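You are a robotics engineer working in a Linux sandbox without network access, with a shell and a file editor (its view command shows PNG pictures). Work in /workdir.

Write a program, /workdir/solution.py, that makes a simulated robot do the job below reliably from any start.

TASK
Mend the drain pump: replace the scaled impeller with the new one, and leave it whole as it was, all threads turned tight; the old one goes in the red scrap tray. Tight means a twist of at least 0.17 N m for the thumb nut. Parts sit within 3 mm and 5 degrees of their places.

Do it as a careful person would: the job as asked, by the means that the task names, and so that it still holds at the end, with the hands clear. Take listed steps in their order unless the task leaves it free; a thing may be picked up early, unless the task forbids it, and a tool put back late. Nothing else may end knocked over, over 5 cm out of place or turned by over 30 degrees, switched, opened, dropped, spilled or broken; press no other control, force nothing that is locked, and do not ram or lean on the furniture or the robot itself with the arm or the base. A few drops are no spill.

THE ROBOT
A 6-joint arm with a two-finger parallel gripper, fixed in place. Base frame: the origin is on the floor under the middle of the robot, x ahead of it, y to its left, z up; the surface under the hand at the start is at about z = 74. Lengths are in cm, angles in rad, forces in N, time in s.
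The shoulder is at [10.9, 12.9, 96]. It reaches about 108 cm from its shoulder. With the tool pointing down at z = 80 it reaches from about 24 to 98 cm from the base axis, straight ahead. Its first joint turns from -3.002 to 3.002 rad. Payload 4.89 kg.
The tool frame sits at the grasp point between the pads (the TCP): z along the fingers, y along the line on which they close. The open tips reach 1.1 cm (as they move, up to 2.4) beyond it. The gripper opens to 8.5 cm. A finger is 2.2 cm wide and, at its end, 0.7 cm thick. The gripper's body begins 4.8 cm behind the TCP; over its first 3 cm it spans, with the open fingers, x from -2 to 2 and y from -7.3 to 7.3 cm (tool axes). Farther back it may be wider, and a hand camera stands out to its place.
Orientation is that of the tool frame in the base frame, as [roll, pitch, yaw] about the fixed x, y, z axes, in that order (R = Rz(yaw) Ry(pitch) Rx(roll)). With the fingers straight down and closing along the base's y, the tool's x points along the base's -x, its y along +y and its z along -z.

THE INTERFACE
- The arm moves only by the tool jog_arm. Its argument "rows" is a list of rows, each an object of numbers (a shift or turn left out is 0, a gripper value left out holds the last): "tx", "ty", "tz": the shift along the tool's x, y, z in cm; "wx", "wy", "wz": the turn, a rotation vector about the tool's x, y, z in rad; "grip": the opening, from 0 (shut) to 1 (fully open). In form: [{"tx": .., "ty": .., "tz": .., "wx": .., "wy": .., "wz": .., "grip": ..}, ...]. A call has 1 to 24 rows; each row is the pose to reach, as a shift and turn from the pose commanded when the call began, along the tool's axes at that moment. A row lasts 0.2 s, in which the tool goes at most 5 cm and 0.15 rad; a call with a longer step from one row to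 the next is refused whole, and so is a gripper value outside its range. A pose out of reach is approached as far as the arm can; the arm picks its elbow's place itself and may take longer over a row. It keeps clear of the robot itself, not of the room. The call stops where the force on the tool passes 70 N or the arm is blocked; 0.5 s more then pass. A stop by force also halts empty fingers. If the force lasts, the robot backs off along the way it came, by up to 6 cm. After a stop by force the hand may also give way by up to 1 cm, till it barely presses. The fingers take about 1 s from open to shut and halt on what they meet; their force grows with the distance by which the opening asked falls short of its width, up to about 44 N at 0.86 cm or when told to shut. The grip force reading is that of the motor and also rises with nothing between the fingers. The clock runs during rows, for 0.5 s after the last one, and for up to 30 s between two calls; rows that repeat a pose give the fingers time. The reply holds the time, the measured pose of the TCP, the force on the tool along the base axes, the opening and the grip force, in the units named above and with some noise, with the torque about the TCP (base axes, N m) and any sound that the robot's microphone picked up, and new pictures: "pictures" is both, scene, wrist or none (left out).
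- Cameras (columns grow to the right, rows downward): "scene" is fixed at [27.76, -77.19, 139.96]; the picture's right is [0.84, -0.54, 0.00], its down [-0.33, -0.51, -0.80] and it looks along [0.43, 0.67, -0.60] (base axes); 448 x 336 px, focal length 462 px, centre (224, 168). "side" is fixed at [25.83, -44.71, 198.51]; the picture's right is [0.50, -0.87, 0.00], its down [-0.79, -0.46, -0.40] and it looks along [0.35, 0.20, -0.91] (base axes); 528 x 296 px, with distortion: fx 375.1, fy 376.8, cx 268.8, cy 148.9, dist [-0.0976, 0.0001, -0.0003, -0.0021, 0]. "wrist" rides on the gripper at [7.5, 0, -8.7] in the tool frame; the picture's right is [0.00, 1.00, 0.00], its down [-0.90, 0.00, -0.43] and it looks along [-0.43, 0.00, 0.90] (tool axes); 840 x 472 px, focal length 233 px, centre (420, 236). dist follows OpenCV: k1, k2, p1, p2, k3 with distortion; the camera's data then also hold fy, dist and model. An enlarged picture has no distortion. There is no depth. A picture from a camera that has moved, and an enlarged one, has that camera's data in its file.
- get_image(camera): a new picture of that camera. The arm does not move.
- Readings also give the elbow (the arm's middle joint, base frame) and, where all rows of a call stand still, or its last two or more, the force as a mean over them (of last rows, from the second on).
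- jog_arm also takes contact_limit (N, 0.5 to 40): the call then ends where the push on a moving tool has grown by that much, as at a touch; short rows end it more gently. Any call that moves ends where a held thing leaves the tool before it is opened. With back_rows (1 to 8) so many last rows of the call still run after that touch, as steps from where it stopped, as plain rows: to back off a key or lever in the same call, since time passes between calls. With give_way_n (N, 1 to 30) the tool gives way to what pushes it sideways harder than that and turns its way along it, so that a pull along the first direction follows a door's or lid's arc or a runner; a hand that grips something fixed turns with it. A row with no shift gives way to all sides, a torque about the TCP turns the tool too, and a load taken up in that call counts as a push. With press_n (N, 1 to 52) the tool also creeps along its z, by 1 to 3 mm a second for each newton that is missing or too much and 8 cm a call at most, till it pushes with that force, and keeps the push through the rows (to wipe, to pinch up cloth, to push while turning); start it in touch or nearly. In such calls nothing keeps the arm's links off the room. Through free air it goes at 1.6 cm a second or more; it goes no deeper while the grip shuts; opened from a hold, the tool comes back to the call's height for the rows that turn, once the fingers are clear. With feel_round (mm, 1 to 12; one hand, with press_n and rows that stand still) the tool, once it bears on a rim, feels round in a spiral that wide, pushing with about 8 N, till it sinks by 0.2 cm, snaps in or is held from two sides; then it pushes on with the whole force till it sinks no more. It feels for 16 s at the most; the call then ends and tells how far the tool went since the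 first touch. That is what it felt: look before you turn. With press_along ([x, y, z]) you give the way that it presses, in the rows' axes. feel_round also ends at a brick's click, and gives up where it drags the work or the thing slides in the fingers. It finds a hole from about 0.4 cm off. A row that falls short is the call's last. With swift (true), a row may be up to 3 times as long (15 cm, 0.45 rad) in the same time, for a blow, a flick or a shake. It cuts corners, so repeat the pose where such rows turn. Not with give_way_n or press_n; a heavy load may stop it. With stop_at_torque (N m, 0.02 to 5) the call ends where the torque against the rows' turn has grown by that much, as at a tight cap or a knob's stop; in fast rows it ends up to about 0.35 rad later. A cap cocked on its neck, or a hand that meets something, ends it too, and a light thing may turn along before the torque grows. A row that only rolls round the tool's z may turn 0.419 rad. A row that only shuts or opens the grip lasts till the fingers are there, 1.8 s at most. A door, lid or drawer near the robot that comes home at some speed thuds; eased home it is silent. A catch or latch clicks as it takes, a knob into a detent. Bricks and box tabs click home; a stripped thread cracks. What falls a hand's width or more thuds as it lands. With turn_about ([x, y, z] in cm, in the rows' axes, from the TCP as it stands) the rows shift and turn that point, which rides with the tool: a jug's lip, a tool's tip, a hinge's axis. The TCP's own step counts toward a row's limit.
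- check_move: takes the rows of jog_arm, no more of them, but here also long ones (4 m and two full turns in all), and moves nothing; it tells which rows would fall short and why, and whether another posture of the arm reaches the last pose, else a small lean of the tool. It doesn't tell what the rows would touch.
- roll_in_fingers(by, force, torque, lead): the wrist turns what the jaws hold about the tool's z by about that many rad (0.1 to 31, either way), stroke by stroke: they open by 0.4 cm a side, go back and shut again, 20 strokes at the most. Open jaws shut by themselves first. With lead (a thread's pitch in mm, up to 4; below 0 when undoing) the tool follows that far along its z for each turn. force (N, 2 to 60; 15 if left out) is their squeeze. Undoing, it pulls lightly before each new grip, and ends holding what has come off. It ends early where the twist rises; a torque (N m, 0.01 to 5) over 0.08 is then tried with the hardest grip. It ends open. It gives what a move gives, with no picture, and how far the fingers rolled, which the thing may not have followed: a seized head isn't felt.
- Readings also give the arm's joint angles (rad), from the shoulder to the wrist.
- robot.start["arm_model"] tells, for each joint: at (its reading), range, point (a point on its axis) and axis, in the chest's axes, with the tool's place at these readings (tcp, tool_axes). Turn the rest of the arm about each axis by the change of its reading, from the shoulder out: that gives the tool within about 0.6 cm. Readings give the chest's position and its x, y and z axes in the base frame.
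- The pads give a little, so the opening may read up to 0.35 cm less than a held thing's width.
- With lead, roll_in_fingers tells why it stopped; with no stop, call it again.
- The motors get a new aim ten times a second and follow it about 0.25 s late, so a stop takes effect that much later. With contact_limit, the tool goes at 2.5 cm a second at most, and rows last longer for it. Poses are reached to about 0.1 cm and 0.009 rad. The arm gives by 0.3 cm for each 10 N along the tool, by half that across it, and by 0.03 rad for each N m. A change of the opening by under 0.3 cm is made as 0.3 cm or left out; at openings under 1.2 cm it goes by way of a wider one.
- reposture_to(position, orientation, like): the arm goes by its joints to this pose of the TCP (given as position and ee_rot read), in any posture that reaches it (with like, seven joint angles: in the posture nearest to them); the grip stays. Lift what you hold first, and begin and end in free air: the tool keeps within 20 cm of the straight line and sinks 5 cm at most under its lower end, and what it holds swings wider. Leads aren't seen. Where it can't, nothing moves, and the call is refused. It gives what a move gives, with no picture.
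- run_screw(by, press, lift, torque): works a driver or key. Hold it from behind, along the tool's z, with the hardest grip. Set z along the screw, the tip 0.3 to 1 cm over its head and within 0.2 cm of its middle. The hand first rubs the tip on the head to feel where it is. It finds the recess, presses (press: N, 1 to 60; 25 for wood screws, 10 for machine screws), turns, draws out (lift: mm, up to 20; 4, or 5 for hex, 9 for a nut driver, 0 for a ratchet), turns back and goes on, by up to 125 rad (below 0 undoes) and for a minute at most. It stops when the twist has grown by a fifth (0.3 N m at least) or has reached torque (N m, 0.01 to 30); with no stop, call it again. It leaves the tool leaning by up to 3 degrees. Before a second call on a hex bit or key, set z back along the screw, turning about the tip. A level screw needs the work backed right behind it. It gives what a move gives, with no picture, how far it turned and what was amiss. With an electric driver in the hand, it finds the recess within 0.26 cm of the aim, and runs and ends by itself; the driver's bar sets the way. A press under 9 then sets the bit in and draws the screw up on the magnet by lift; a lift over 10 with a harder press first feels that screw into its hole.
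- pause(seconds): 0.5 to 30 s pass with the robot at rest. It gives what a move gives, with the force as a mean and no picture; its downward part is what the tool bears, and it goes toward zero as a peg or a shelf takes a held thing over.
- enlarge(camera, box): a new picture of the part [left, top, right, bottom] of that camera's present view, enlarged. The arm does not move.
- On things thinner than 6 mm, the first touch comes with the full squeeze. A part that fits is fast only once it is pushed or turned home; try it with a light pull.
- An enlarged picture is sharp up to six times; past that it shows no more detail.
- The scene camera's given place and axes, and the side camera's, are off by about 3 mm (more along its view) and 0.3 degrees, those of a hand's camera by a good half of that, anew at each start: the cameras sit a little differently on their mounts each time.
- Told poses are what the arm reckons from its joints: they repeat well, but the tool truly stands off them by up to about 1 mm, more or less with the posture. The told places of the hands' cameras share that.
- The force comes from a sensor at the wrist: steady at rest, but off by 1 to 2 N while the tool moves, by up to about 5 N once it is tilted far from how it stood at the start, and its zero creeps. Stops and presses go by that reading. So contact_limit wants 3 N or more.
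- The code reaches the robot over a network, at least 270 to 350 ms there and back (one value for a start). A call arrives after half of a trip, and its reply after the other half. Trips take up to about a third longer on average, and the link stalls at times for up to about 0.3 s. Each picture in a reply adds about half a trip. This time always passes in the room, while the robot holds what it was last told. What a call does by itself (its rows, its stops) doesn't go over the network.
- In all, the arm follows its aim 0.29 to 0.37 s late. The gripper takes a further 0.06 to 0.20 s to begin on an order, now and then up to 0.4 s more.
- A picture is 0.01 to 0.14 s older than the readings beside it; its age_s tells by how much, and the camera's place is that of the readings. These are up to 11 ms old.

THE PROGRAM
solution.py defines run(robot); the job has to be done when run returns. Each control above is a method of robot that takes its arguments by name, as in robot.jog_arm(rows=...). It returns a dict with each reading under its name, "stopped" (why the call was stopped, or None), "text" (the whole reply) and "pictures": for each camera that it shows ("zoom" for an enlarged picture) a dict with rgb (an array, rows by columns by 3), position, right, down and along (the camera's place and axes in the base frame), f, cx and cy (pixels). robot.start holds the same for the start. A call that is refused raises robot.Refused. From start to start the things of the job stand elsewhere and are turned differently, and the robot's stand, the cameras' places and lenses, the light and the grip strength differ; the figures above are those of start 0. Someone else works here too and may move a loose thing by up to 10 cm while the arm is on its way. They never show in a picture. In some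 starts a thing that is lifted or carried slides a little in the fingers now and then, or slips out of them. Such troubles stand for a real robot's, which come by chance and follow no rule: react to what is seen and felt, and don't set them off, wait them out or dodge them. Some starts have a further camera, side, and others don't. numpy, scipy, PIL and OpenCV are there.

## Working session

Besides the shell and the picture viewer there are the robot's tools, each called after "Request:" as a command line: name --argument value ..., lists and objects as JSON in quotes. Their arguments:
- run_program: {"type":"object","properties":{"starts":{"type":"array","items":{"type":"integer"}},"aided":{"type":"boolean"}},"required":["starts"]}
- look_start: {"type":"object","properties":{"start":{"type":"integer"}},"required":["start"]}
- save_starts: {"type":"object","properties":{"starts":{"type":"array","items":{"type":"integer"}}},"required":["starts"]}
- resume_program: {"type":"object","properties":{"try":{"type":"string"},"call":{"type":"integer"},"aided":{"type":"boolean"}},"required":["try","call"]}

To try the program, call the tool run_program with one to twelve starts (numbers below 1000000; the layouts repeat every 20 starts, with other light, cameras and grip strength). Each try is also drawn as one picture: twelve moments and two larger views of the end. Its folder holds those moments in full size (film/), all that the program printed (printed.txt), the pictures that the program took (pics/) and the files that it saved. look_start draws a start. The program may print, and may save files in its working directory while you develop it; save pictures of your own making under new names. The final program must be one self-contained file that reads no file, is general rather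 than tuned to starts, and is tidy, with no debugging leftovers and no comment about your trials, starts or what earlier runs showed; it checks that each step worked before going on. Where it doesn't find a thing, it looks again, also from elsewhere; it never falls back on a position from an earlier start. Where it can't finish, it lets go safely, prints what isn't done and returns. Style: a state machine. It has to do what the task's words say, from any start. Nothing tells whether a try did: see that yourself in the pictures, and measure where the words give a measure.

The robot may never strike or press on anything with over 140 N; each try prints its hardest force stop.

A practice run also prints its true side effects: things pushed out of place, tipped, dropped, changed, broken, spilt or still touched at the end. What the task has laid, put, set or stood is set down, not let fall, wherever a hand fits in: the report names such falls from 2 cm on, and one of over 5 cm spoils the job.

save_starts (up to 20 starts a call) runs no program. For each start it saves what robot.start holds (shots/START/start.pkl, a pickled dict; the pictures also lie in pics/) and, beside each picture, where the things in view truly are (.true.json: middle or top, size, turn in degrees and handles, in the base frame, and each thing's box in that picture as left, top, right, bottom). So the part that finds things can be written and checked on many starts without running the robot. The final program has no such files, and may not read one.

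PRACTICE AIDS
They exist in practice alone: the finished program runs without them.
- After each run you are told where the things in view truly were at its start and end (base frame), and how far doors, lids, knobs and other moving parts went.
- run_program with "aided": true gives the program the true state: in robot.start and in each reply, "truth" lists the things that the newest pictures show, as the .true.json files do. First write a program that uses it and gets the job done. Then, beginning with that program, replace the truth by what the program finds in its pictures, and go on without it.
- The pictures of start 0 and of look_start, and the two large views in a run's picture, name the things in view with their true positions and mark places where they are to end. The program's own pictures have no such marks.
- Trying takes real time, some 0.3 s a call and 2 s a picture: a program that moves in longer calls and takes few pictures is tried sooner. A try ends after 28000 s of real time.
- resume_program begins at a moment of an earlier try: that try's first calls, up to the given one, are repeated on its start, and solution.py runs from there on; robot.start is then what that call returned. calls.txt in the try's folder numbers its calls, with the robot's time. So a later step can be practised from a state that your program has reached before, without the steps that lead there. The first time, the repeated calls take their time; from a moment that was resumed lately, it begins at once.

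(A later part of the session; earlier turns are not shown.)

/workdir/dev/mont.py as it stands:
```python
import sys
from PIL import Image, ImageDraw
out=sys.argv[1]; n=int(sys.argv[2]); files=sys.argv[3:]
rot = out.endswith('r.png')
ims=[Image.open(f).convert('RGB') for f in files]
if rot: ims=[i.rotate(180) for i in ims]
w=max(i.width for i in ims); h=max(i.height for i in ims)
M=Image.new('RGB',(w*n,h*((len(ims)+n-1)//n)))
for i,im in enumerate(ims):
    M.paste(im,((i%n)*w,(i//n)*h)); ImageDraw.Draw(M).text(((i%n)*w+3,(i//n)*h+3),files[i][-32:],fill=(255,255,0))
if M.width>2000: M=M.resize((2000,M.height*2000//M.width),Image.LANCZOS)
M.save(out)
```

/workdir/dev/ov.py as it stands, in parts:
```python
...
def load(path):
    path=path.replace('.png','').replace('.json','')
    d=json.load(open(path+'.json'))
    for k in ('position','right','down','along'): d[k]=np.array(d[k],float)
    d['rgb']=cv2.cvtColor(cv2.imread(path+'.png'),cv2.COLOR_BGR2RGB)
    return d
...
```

View /workdir/pics/m_a.png

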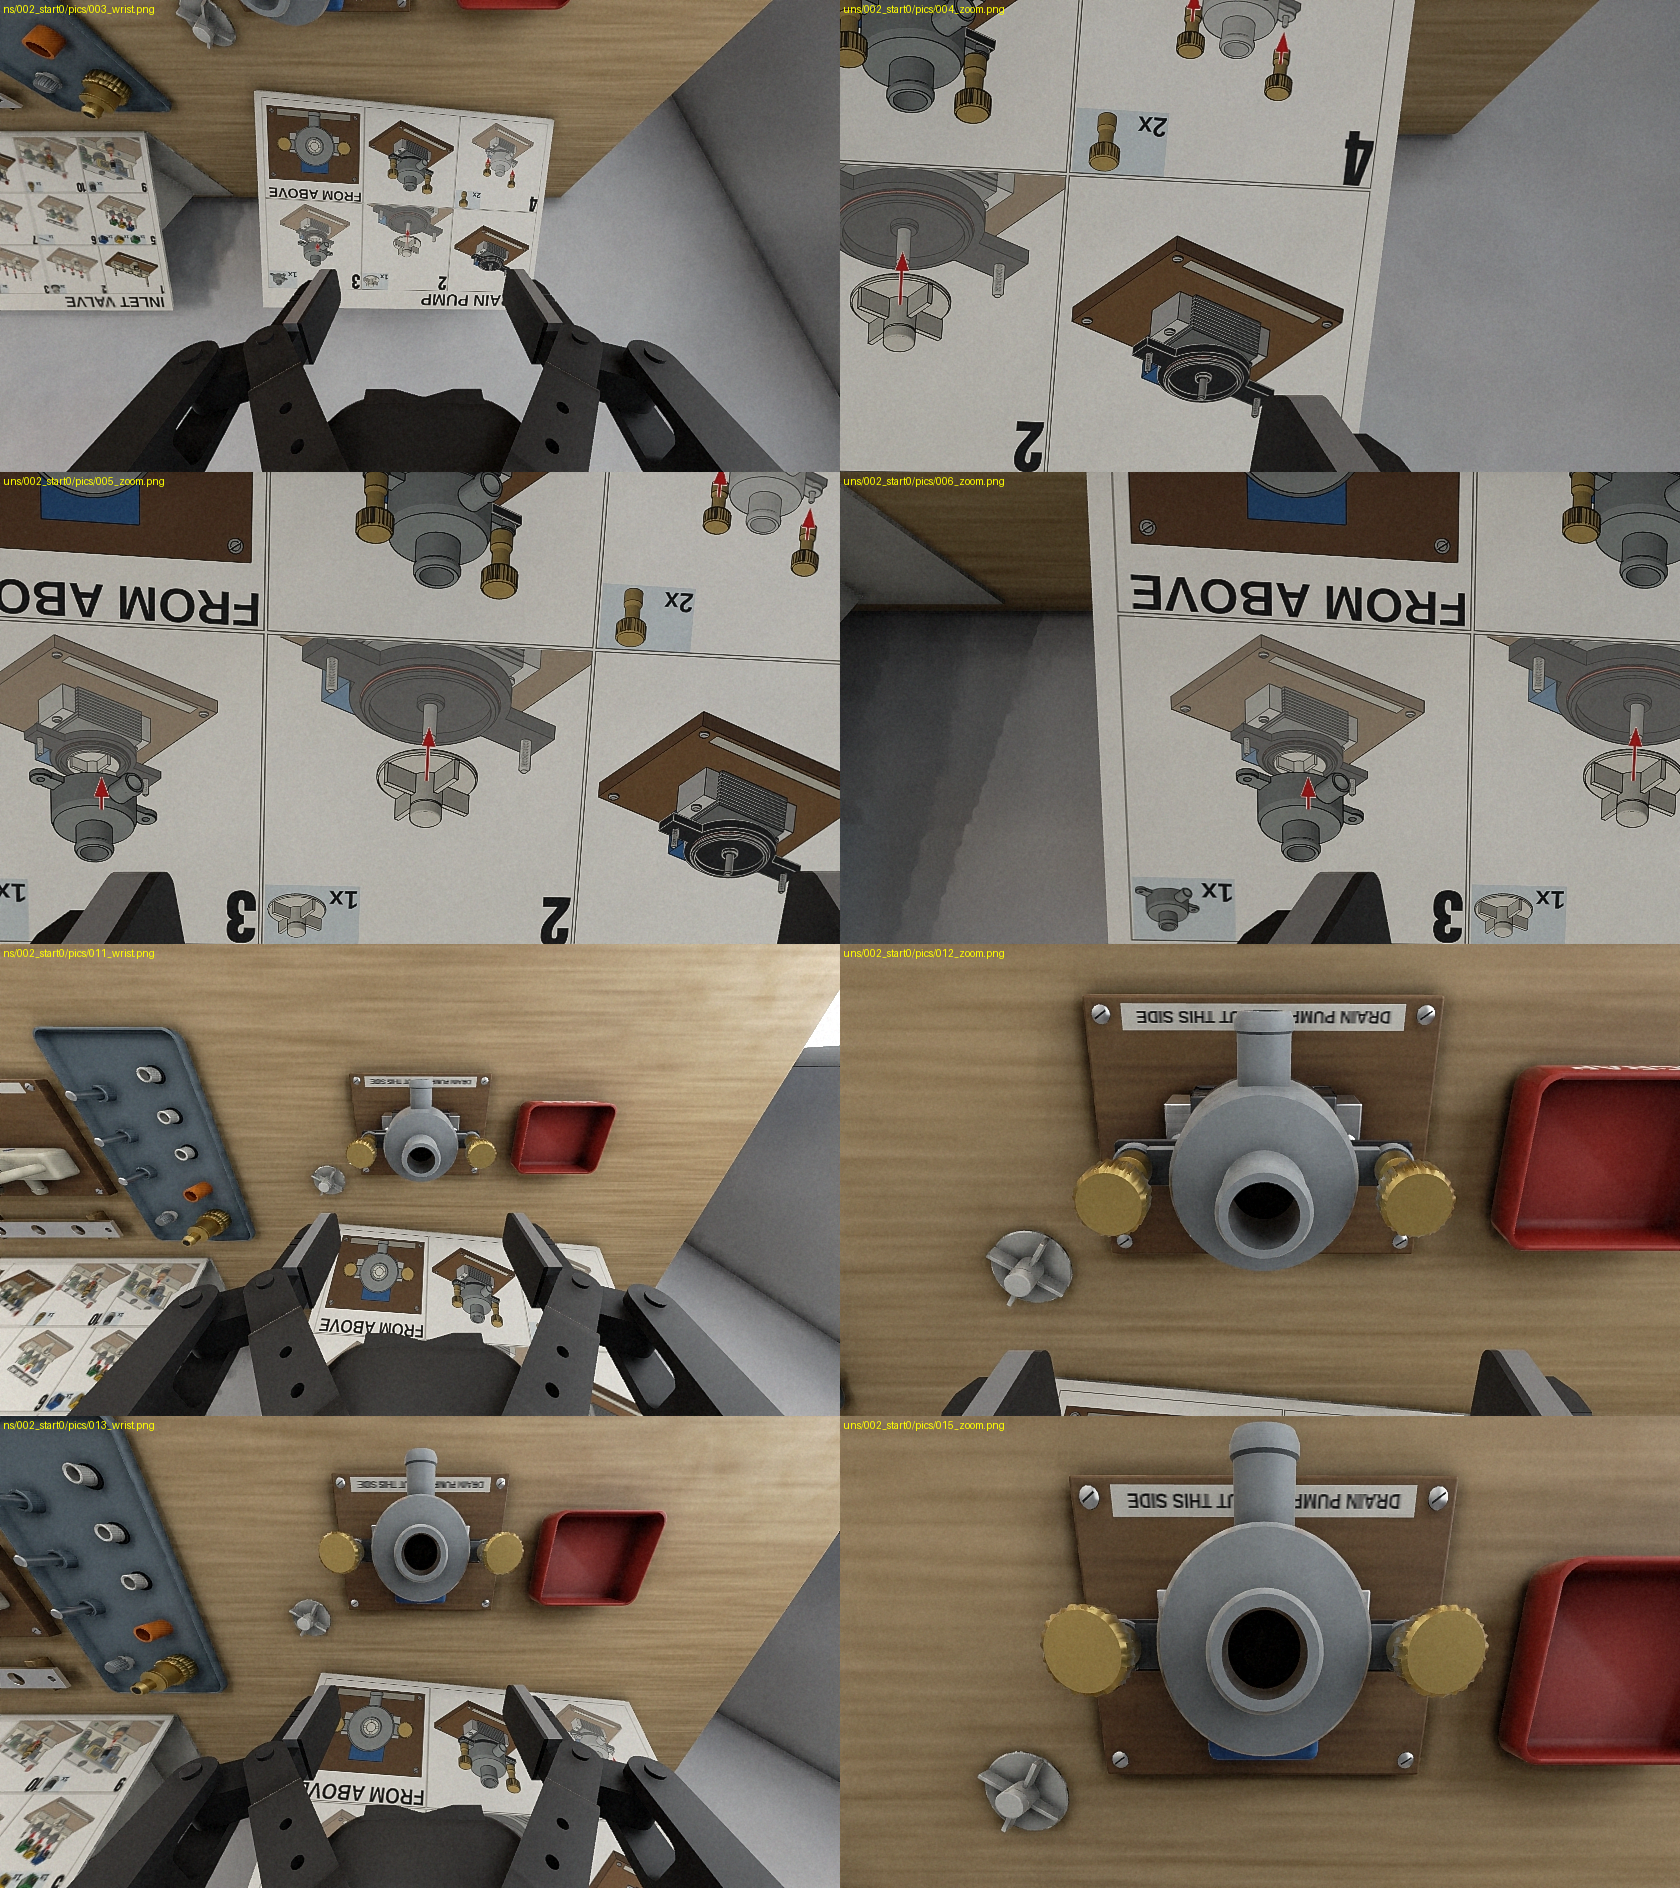

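View /workdir/pics/m_b.png

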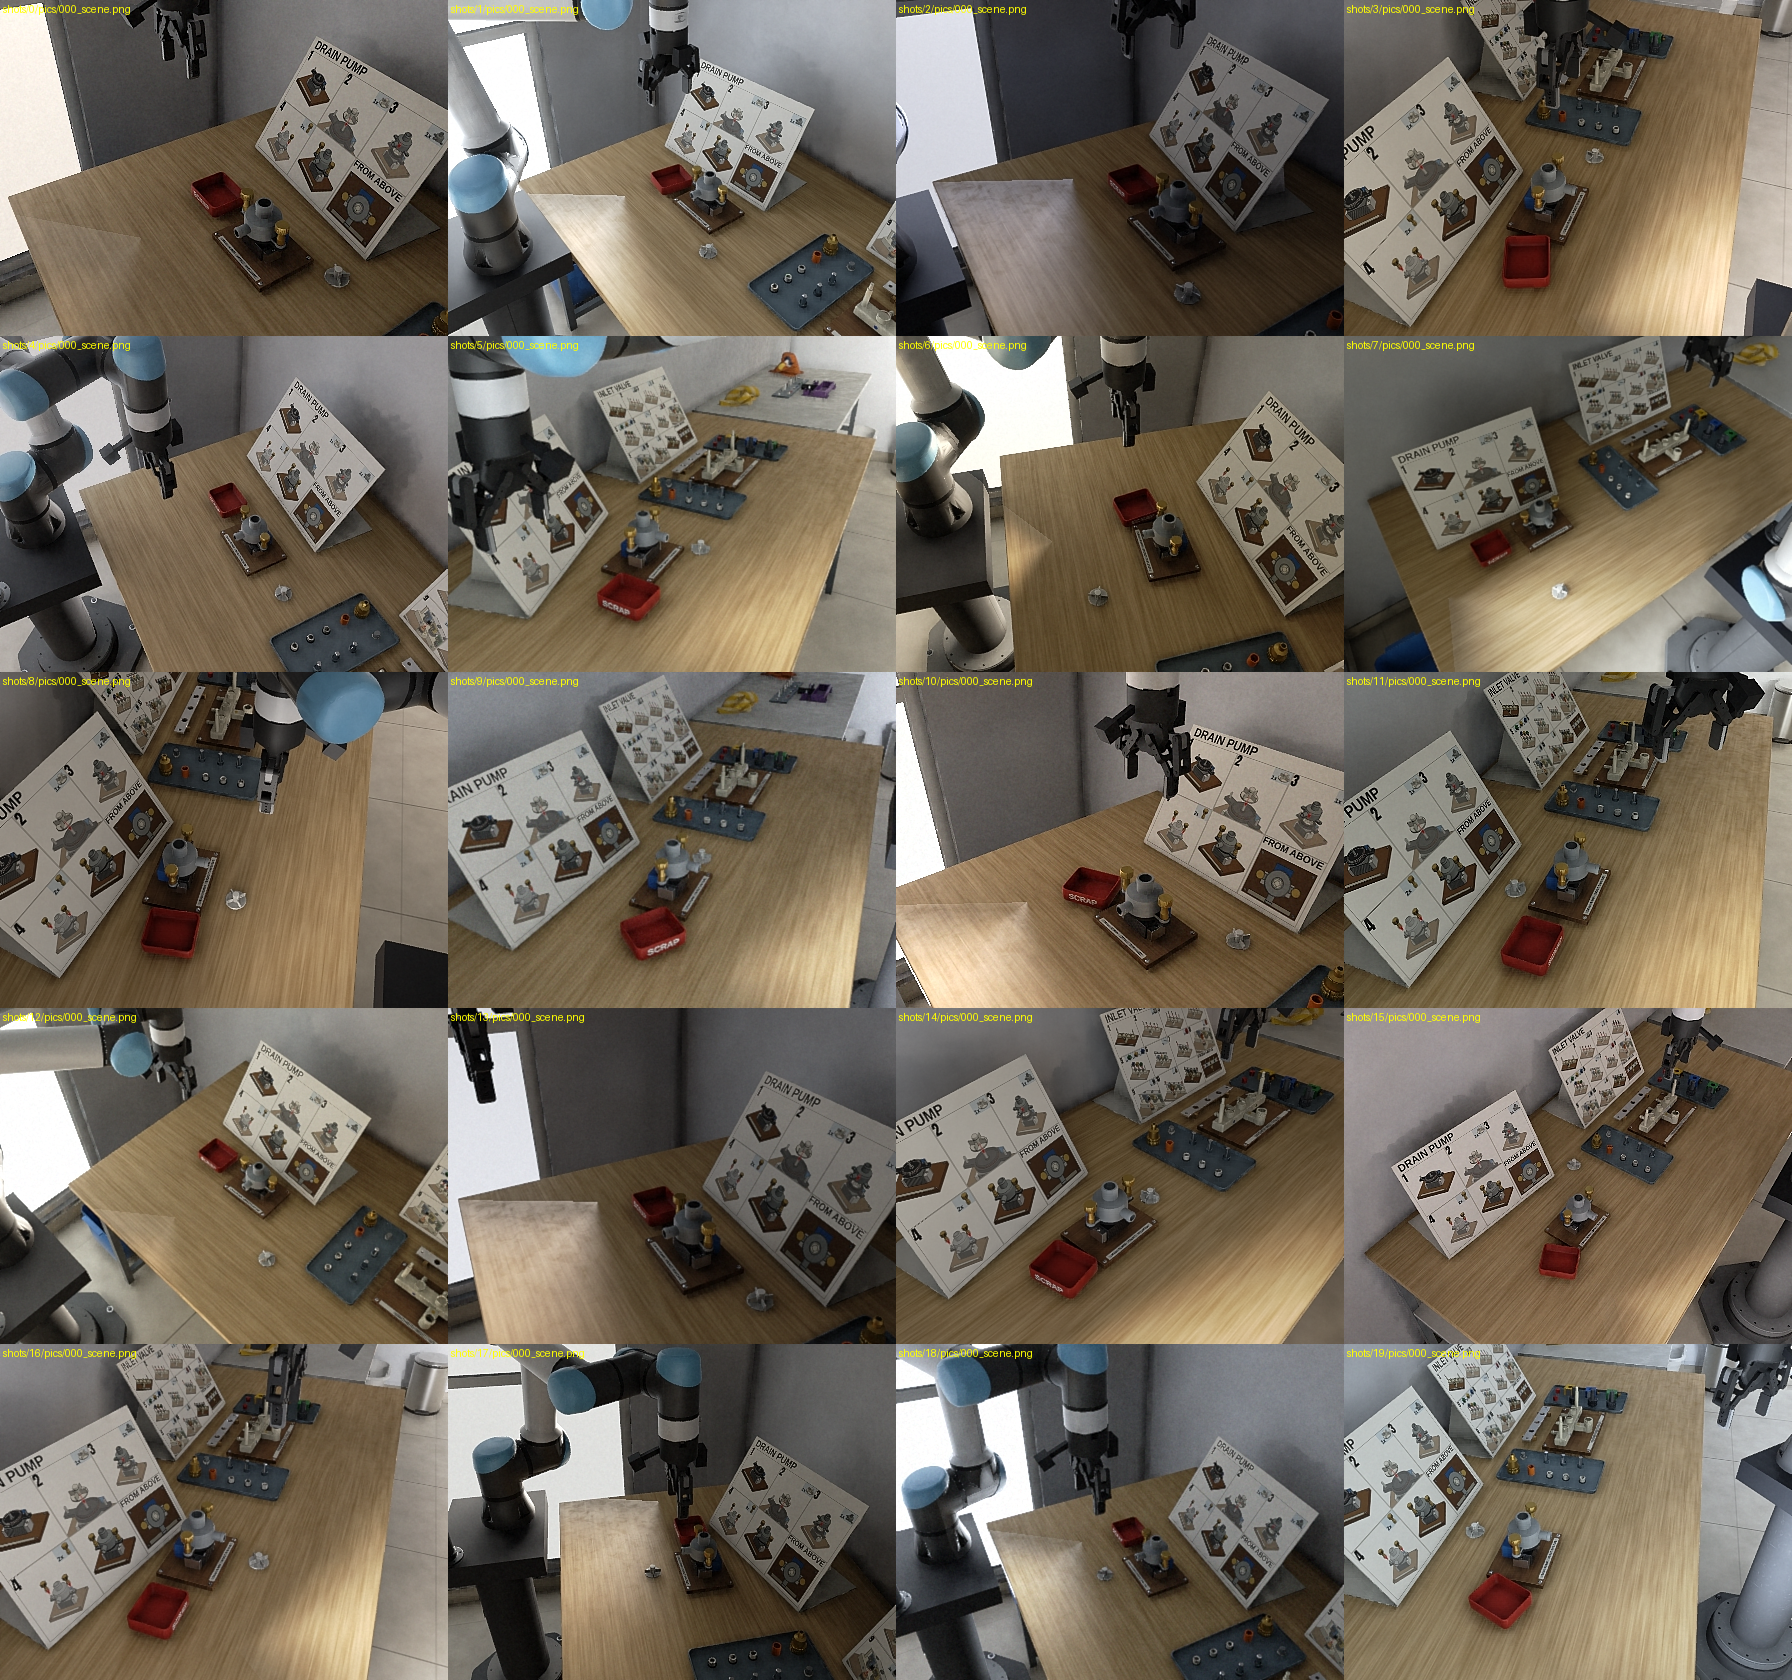

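```bash
cd /workdir && python3 dev/mont.py pics/m_a.png 3 runs/006_start0/pics/{081,090,092,108,109}_zoom.png runs/007_start0/pics/{115,117,119,120,122,136,137,138}_zoom.png runs/007_start0/pics/116_wrist.png runs/008_start0/pics/143_zoom.png; python3 dev/mont.py pics/m_b.png 3 runs/008_start0/pics/{146,148,215,217,222,238,239}_zoom.png runs/009_start0/pics/*_zoom.png
```

```text
(no output)
```

View /workdir/pics/m_a.png

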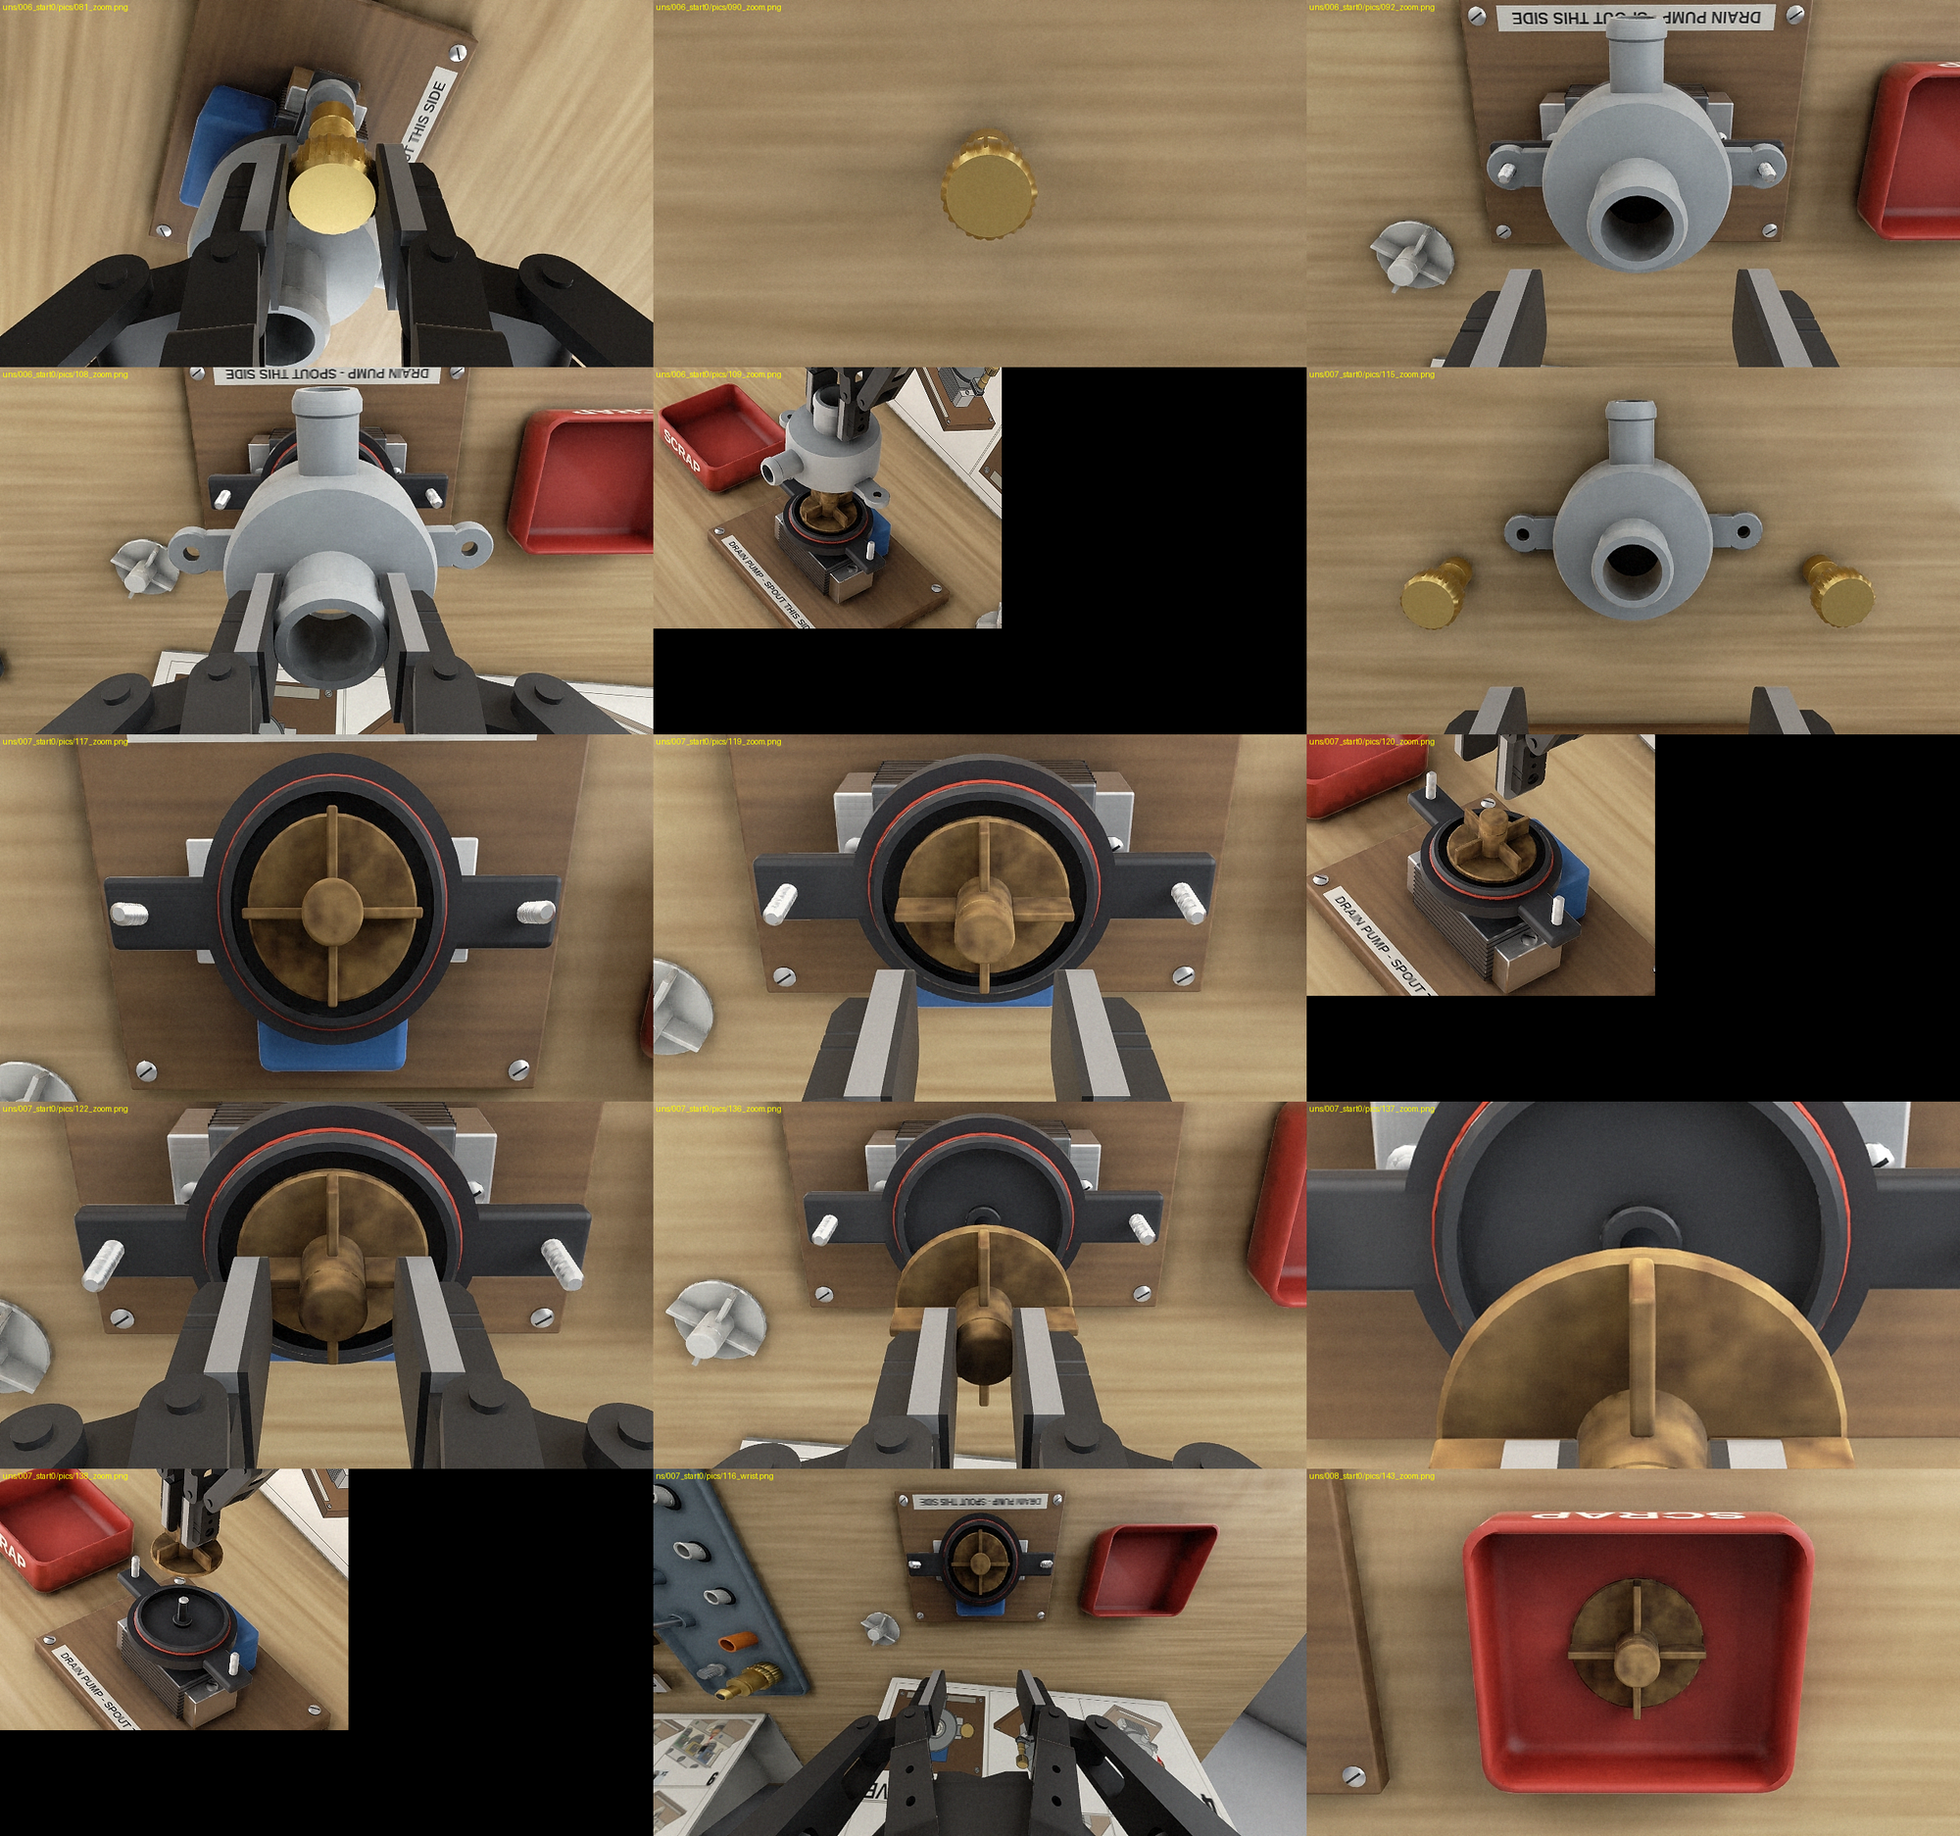

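View /workdir/pics/m_b.png

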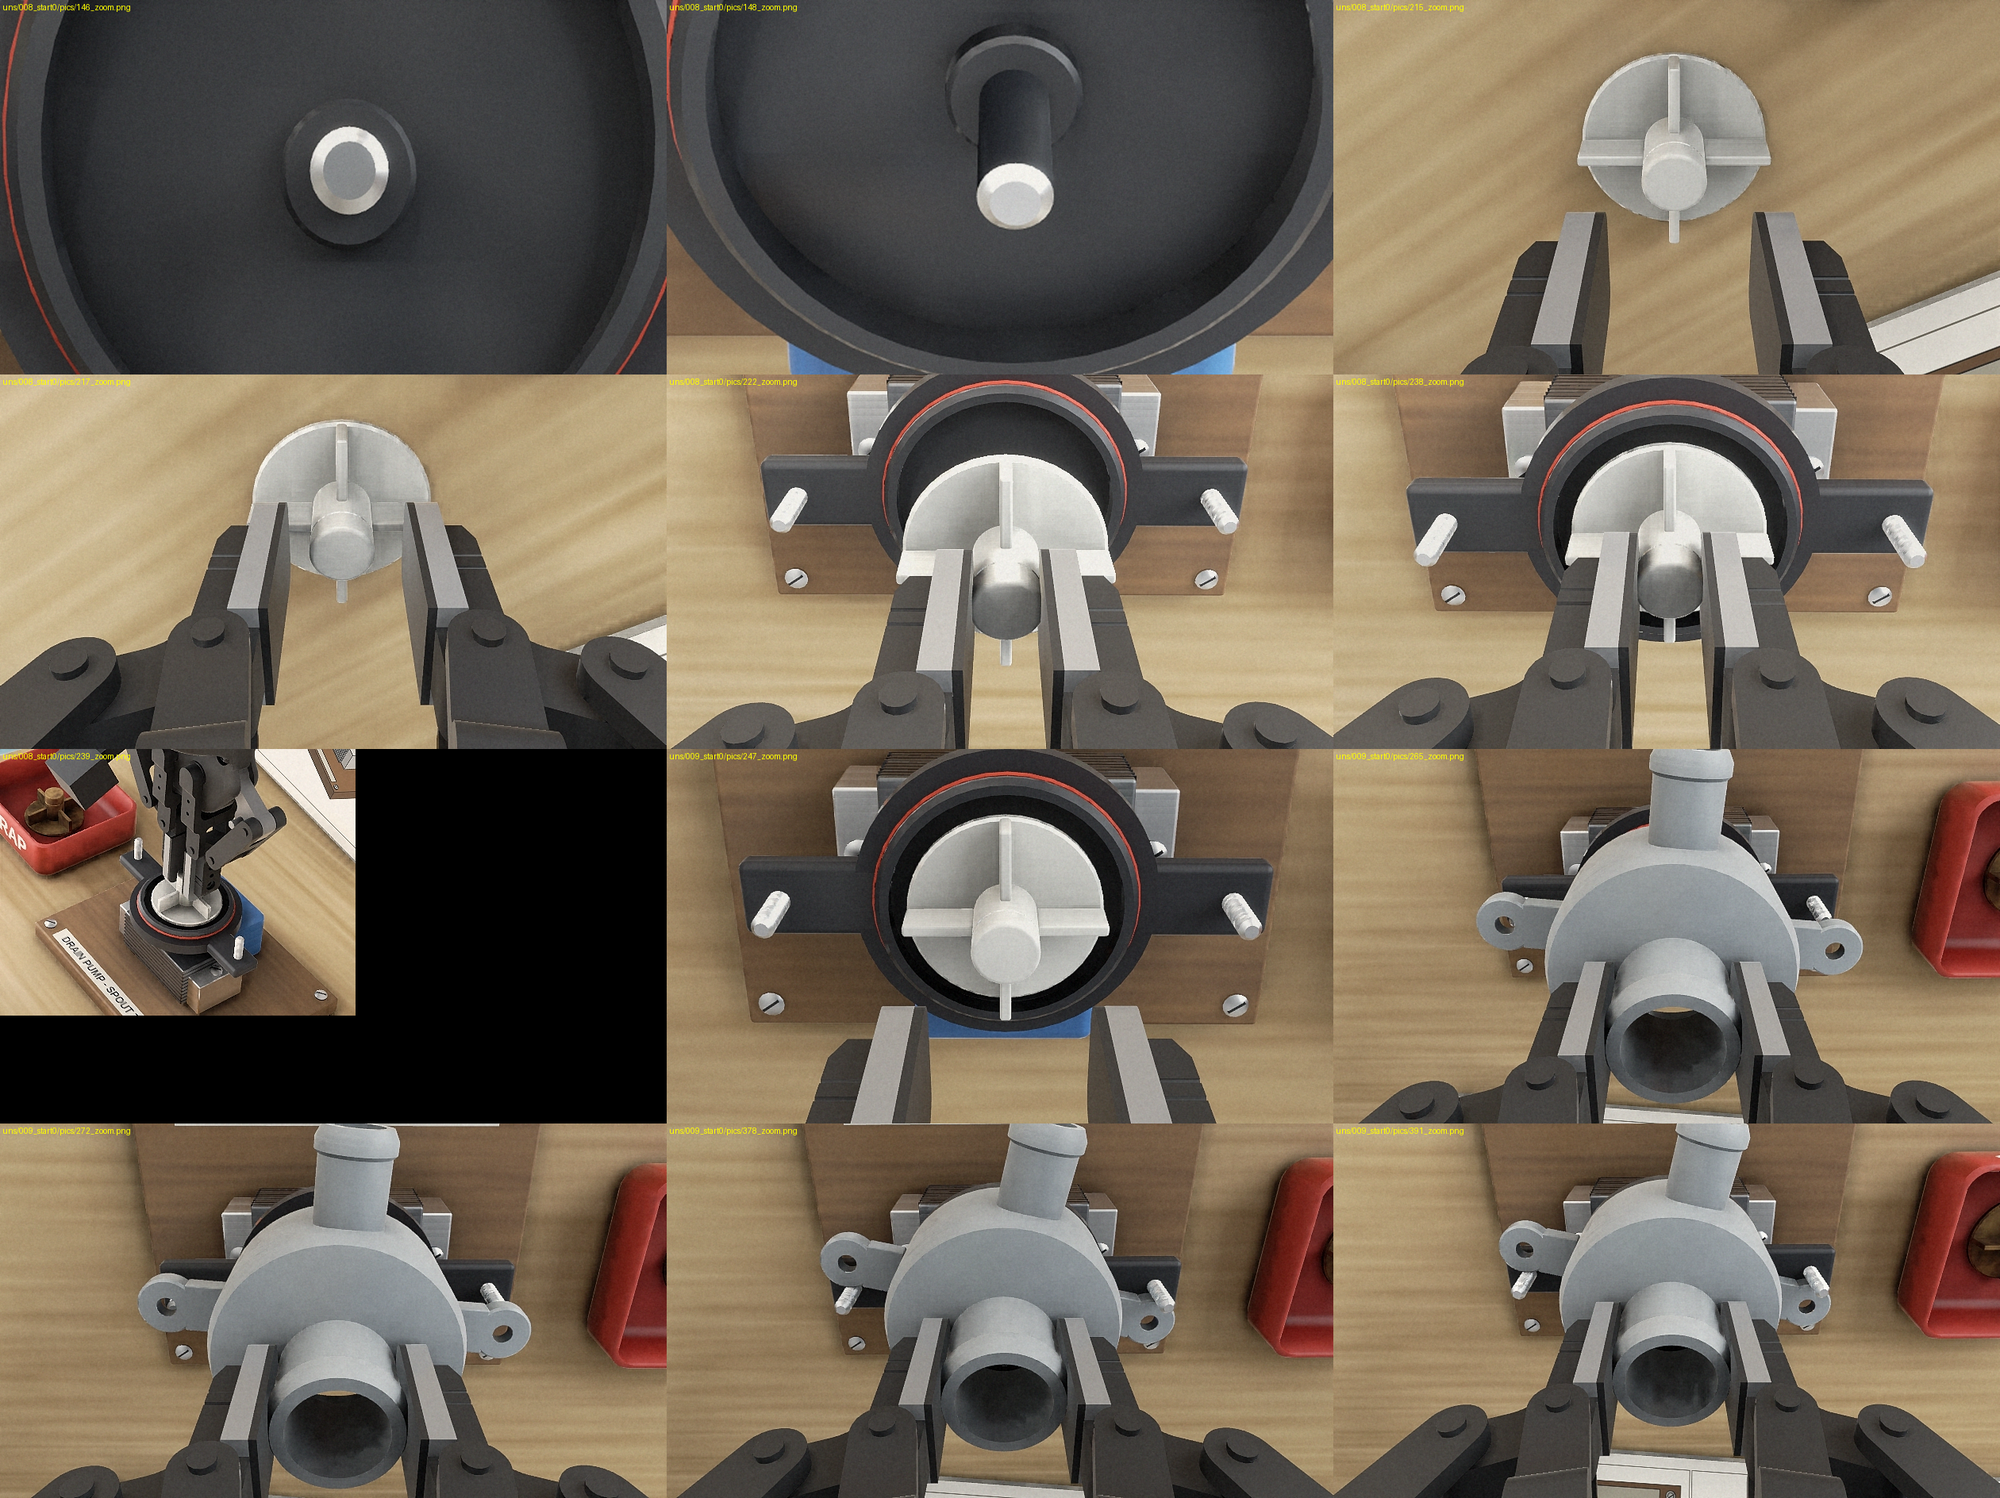

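```bash
cd /workdir && cat runs/013_start0/solution.py | sed -n '/^def run/,$p' | head -60; python3 - <<'E'
import pickle, json, numpy as np
for i in range(20):
    s=pickle.load(open(f'shots/{i}/start.pkl','rb'))
    sc=s['pictures']['scene']
    p=np.array(sc['position']); a=np.array(sc['along']); hit=p+a*(78-p[2])/a[2]
    t=json.load(open(f'shots/{i}/pics/000_scene.true.json'))['things']
    nuts=[x['centre'] for x in t if x['name']=='thumb nut']
    c=np.mean(nuts,0)
    print(i, list(s['pictures']), np.round(hit[:2]-c[:2],1), 'pump',np.round(c[:2],1), 'hand',s['position'], 'sh', np.round(s['arm_model']['joints'][0]['point'] if 'joints' in s['arm_model'] else 0,1), s['joint angles'], round(sc['f']))
print(s['arm_model']); print(s.keys())
E
```

```text
def run(robot):
    a = Arm(robot)
    a.grip(0.4); a.sync()
    a.goto([67.3, -23.8, 86.3]); show('up', a.r)
    a.grip(0); roll(a, -1.0); a.grip(0.4); print(tr(a.r, 'thumb nut'))
    for tq in (0.1, 0.17, 0.17, 0.22, 0.26, 0.3, 0.4, 0.6):
        r = robot.roll_in_fingers(by=3, lead=0.8, torque=tq, force=30); a.r = r; a.sync()
        show(f'tq {tq}', r); print('    ', tr(r, 'thumb nut'))
        a.goto([67.3, -23.8, 86.25])
    a.sync()
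    show('wind', roll(a, -2.6 - a.r['joint angles'][-1]))
    for i in range(4):
        a.grip(0)
        show('do', roll(a, 5.2, step=0.25)); print('   ', tr(a.r, 'thumb nut'))
        roll(a, -5.2, pre=0.40)
    roll(a, 3.0); a.grip(0)
    for i in range(25):
        r = roll(a, -0.04, hold=2)
        print(i, r['joint angles'][-1], r['ft_torque'][2], tr(r, 'thumb nut')[0][1])
0 ['scene', 'wrist', 'side'] [ 5.2 21. ] pump [ 67.3 -29. ] hand [63.4, -7.34, 105.24] sh 0 [-0.361, 0.188, 0.0, 1.595, 1.784, 1.571, -0.361] 462
1 ['scene', 'wrist', 'side'] [-16.8   0.2] pump [19.  52.3] hand [17.67, 40.32, 112.5] sh 0 [0.963, -0.223, 0.0, 1.812, 1.588, 1.571, 0.965] 462
2 ['scene', 'wrist', 'side'] [-21.3  -0.4] pump [19.  52.3] hand [11.79, 50.03, 110.19] sh 0 [1.187, -0.01, 0.0, 1.686, 1.676, 1.571, 1.187] 462
3 ['scene', 'wrist', 'side'] [  0.1 -10.2] pump [ 57.3 -29. ] hand [52.92, -26.31, 107.32] sh 0 [-0.763, 0.082, 0.0, 1.663, 1.747, 1.571, -0.763] 462
4 ['scene', 'wrist', 'side'] [-1.8 14.2] pump [ 57.3 -29. ] hand [33.36, -29.23, 113.14] sh 0 [-1.159, -0.274, 0.0, 1.833, 1.559, 1.571, -1.159] 462
5 ['scene', 'wrist', 'side'] [  3.4 -20.9] pump [ 67.3 -39. ] hand [62.56, -0.49, 104.09] sh 0 [-0.248, 0.164, 0.0, 1.655, 1.82, 1.571, -0.248] 462
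6 ['scene', 'wrist', 'side'] [-7.9 12.9] pump [ 57.3 -19. ] hand [48.79, -9.86, 106.23] sh 0 [-0.538, -0.157, 0.0, 1.922, 1.765, 1.571, -0.538] 413
7 ['scene', 'wrist', 'side'] [-10.2  -0.8] pump [ 46.  -62.3] hand [-5.56, -57.91, 111.65] sh 0 [-1.997, 0.197, 0.0, 1.421, 1.62, 1.573, -1.997] 359
8 ['scene', 'wrist', 'side'] [-6.4 -9.1] pump [ 57.3 -29. ] hand [40.91, -30.65, 104.28] sh 0 [-1.014, -0.082, 0.0, 1.908, 1.826, 1.571, -1.012] 462
9 ['scene', 'wrist', 'side'] [  5.7 -13.8] pump [57.3 41. ] hand [17.67, 56.76, 107.44] sh 0 [1.134, 0.182, 0.0, 1.548, 1.73, 1.571, 1.134] 462
10 ['scene', 'wrist', 'side'] [12.9 23.5] pump [ 57.3 -24. ] hand [58.86, -22.58, 103.71] sh 0 [-0.639, 0.188, 0.0, 1.635, 1.822, 1.571, -0.641] 462
11 ['scene', 'wrist', 'side'] [11.  -4.3] pump [75.2 13. ] hand [58.18, 2.72, 112.28] sh 0 [-0.208, 0.031, 0.0, 1.59, 1.623, 1.573, -0.208] 461
12 ['scene', 'wrist', 'side'] [-4.5  9.3] pump [ 67.3 -34. ] hand [57.83, -12.29, 107.95] sh 0 [-0.487, 0.068, 0.0, 1.663, 1.73, 1.571, -0.489] 462
13 ['scene', 'wrist', 'side'] [ 7.  22.9] pump [57.3 41. ] hand [26.98, 44.03, 112.04] sh 0 [0.848, -0.052, 0.0, 1.679, 1.627, 1.571, 0.846] 462
14 ['scene', 'wrist', 'side'] [  7.5 -10.9] pump [57.3 41. ] hand [52.45, 8.78, 104.59] sh 0 [-0.101, -0.063, 0.0, 1.88, 1.817, 1.571, -0.101] 462
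15 ['scene', 'wrist', 'side'] [11.2 -9.5] pump [57.3 51. ] hand [49.38, 18.69, 113.56] sh 0 [0.119, -0.093, 0.0, 1.677, 1.585, 1.571, 0.119] 462
16 ['scene', 'wrist', 'side'] [ -1.7 -13.1] pump [ 67.3 -34. ] hand [50.37, -30.14, 113.5] sh 0 [-0.85, 0.065, 0.0, 1.524, 1.59, 1.571, -0.85] 462
17 ['scene', 'wrist', 'side'] [-3.9 24. ] pump [ 57.3 -29. ] hand [47.24, -42.3, 105.87] sh 0 [-1.028, 0.215, 0.0, 1.546, 1.761, 1.571, -1.03] 462
18 ['scene', 'wrist', 'side'] [ 1.6 24.2] pump [ 57.3 -29. ] hand [34.24, -41.37, 114.25] sh 0 [-1.241, -0.023, 0.0, 1.593, 1.573, 1.571, -1.243] 462
19 ['scene', 'wrist', 'side'] [  5.  -13.5] pump [18.6 76.6] hand [-2.17, 43.32, 109.53] sh 0 [1.449, -0.166, 0.0, 1.843, 1.679, 1.571, 1.447] 439
{'at': [1.44845, -0.16528, 0.0, 1.84324, 1.67831, 1.57062, 1.44705], 'range': [[-2.96706, 2.96706], [-1.65806, 1.95477], [0.0, 0.0], [0.03491, 2.86234], [-1.15192, 4.76475], [-2.96706, 2.96706], [-3.05433, 3.05433]], 'point': [[6.0, 0.0, 0.0], [-7.7, 1.68, 0.0], [-7.7, 1.68, 0.0], [4.45, -6.86, 41.92], [9.21, 31.83, 37.73], [-3.4, 33.38, 37.73], [-2.18, 43.31, 27.73]], 'axis': [[0.0, 0.0, 1.0], [-0.9925, 0.122, 0.0], [0.0, 0.0, 0.0], [-0.9925, 0.122, 0.0], [0.9925, -0.122, 0.0], [-0.122, -0.9925, -0.0004], [-0.0001, 0.0004, -1.0]], 'slides': [False, False, False, False, False, False, False], 'tcp': [-2.18, 43.31, 13.53], 'tool_axes': [[-1.0, -0.0014, 0.0001], [-0.0014, 1.0, 0.0004], [-0.0001, 0.0004, -1.0]]}
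dict_keys(['stopped', 'text', 'clock', 'position', 'ee_rot', 'contact_force', 'ft_torque', 'opening', 'grip_force', 'joint angles', 'elbow', 'chest position', 'chest axes', 'pictures', 'arm_model'])
```

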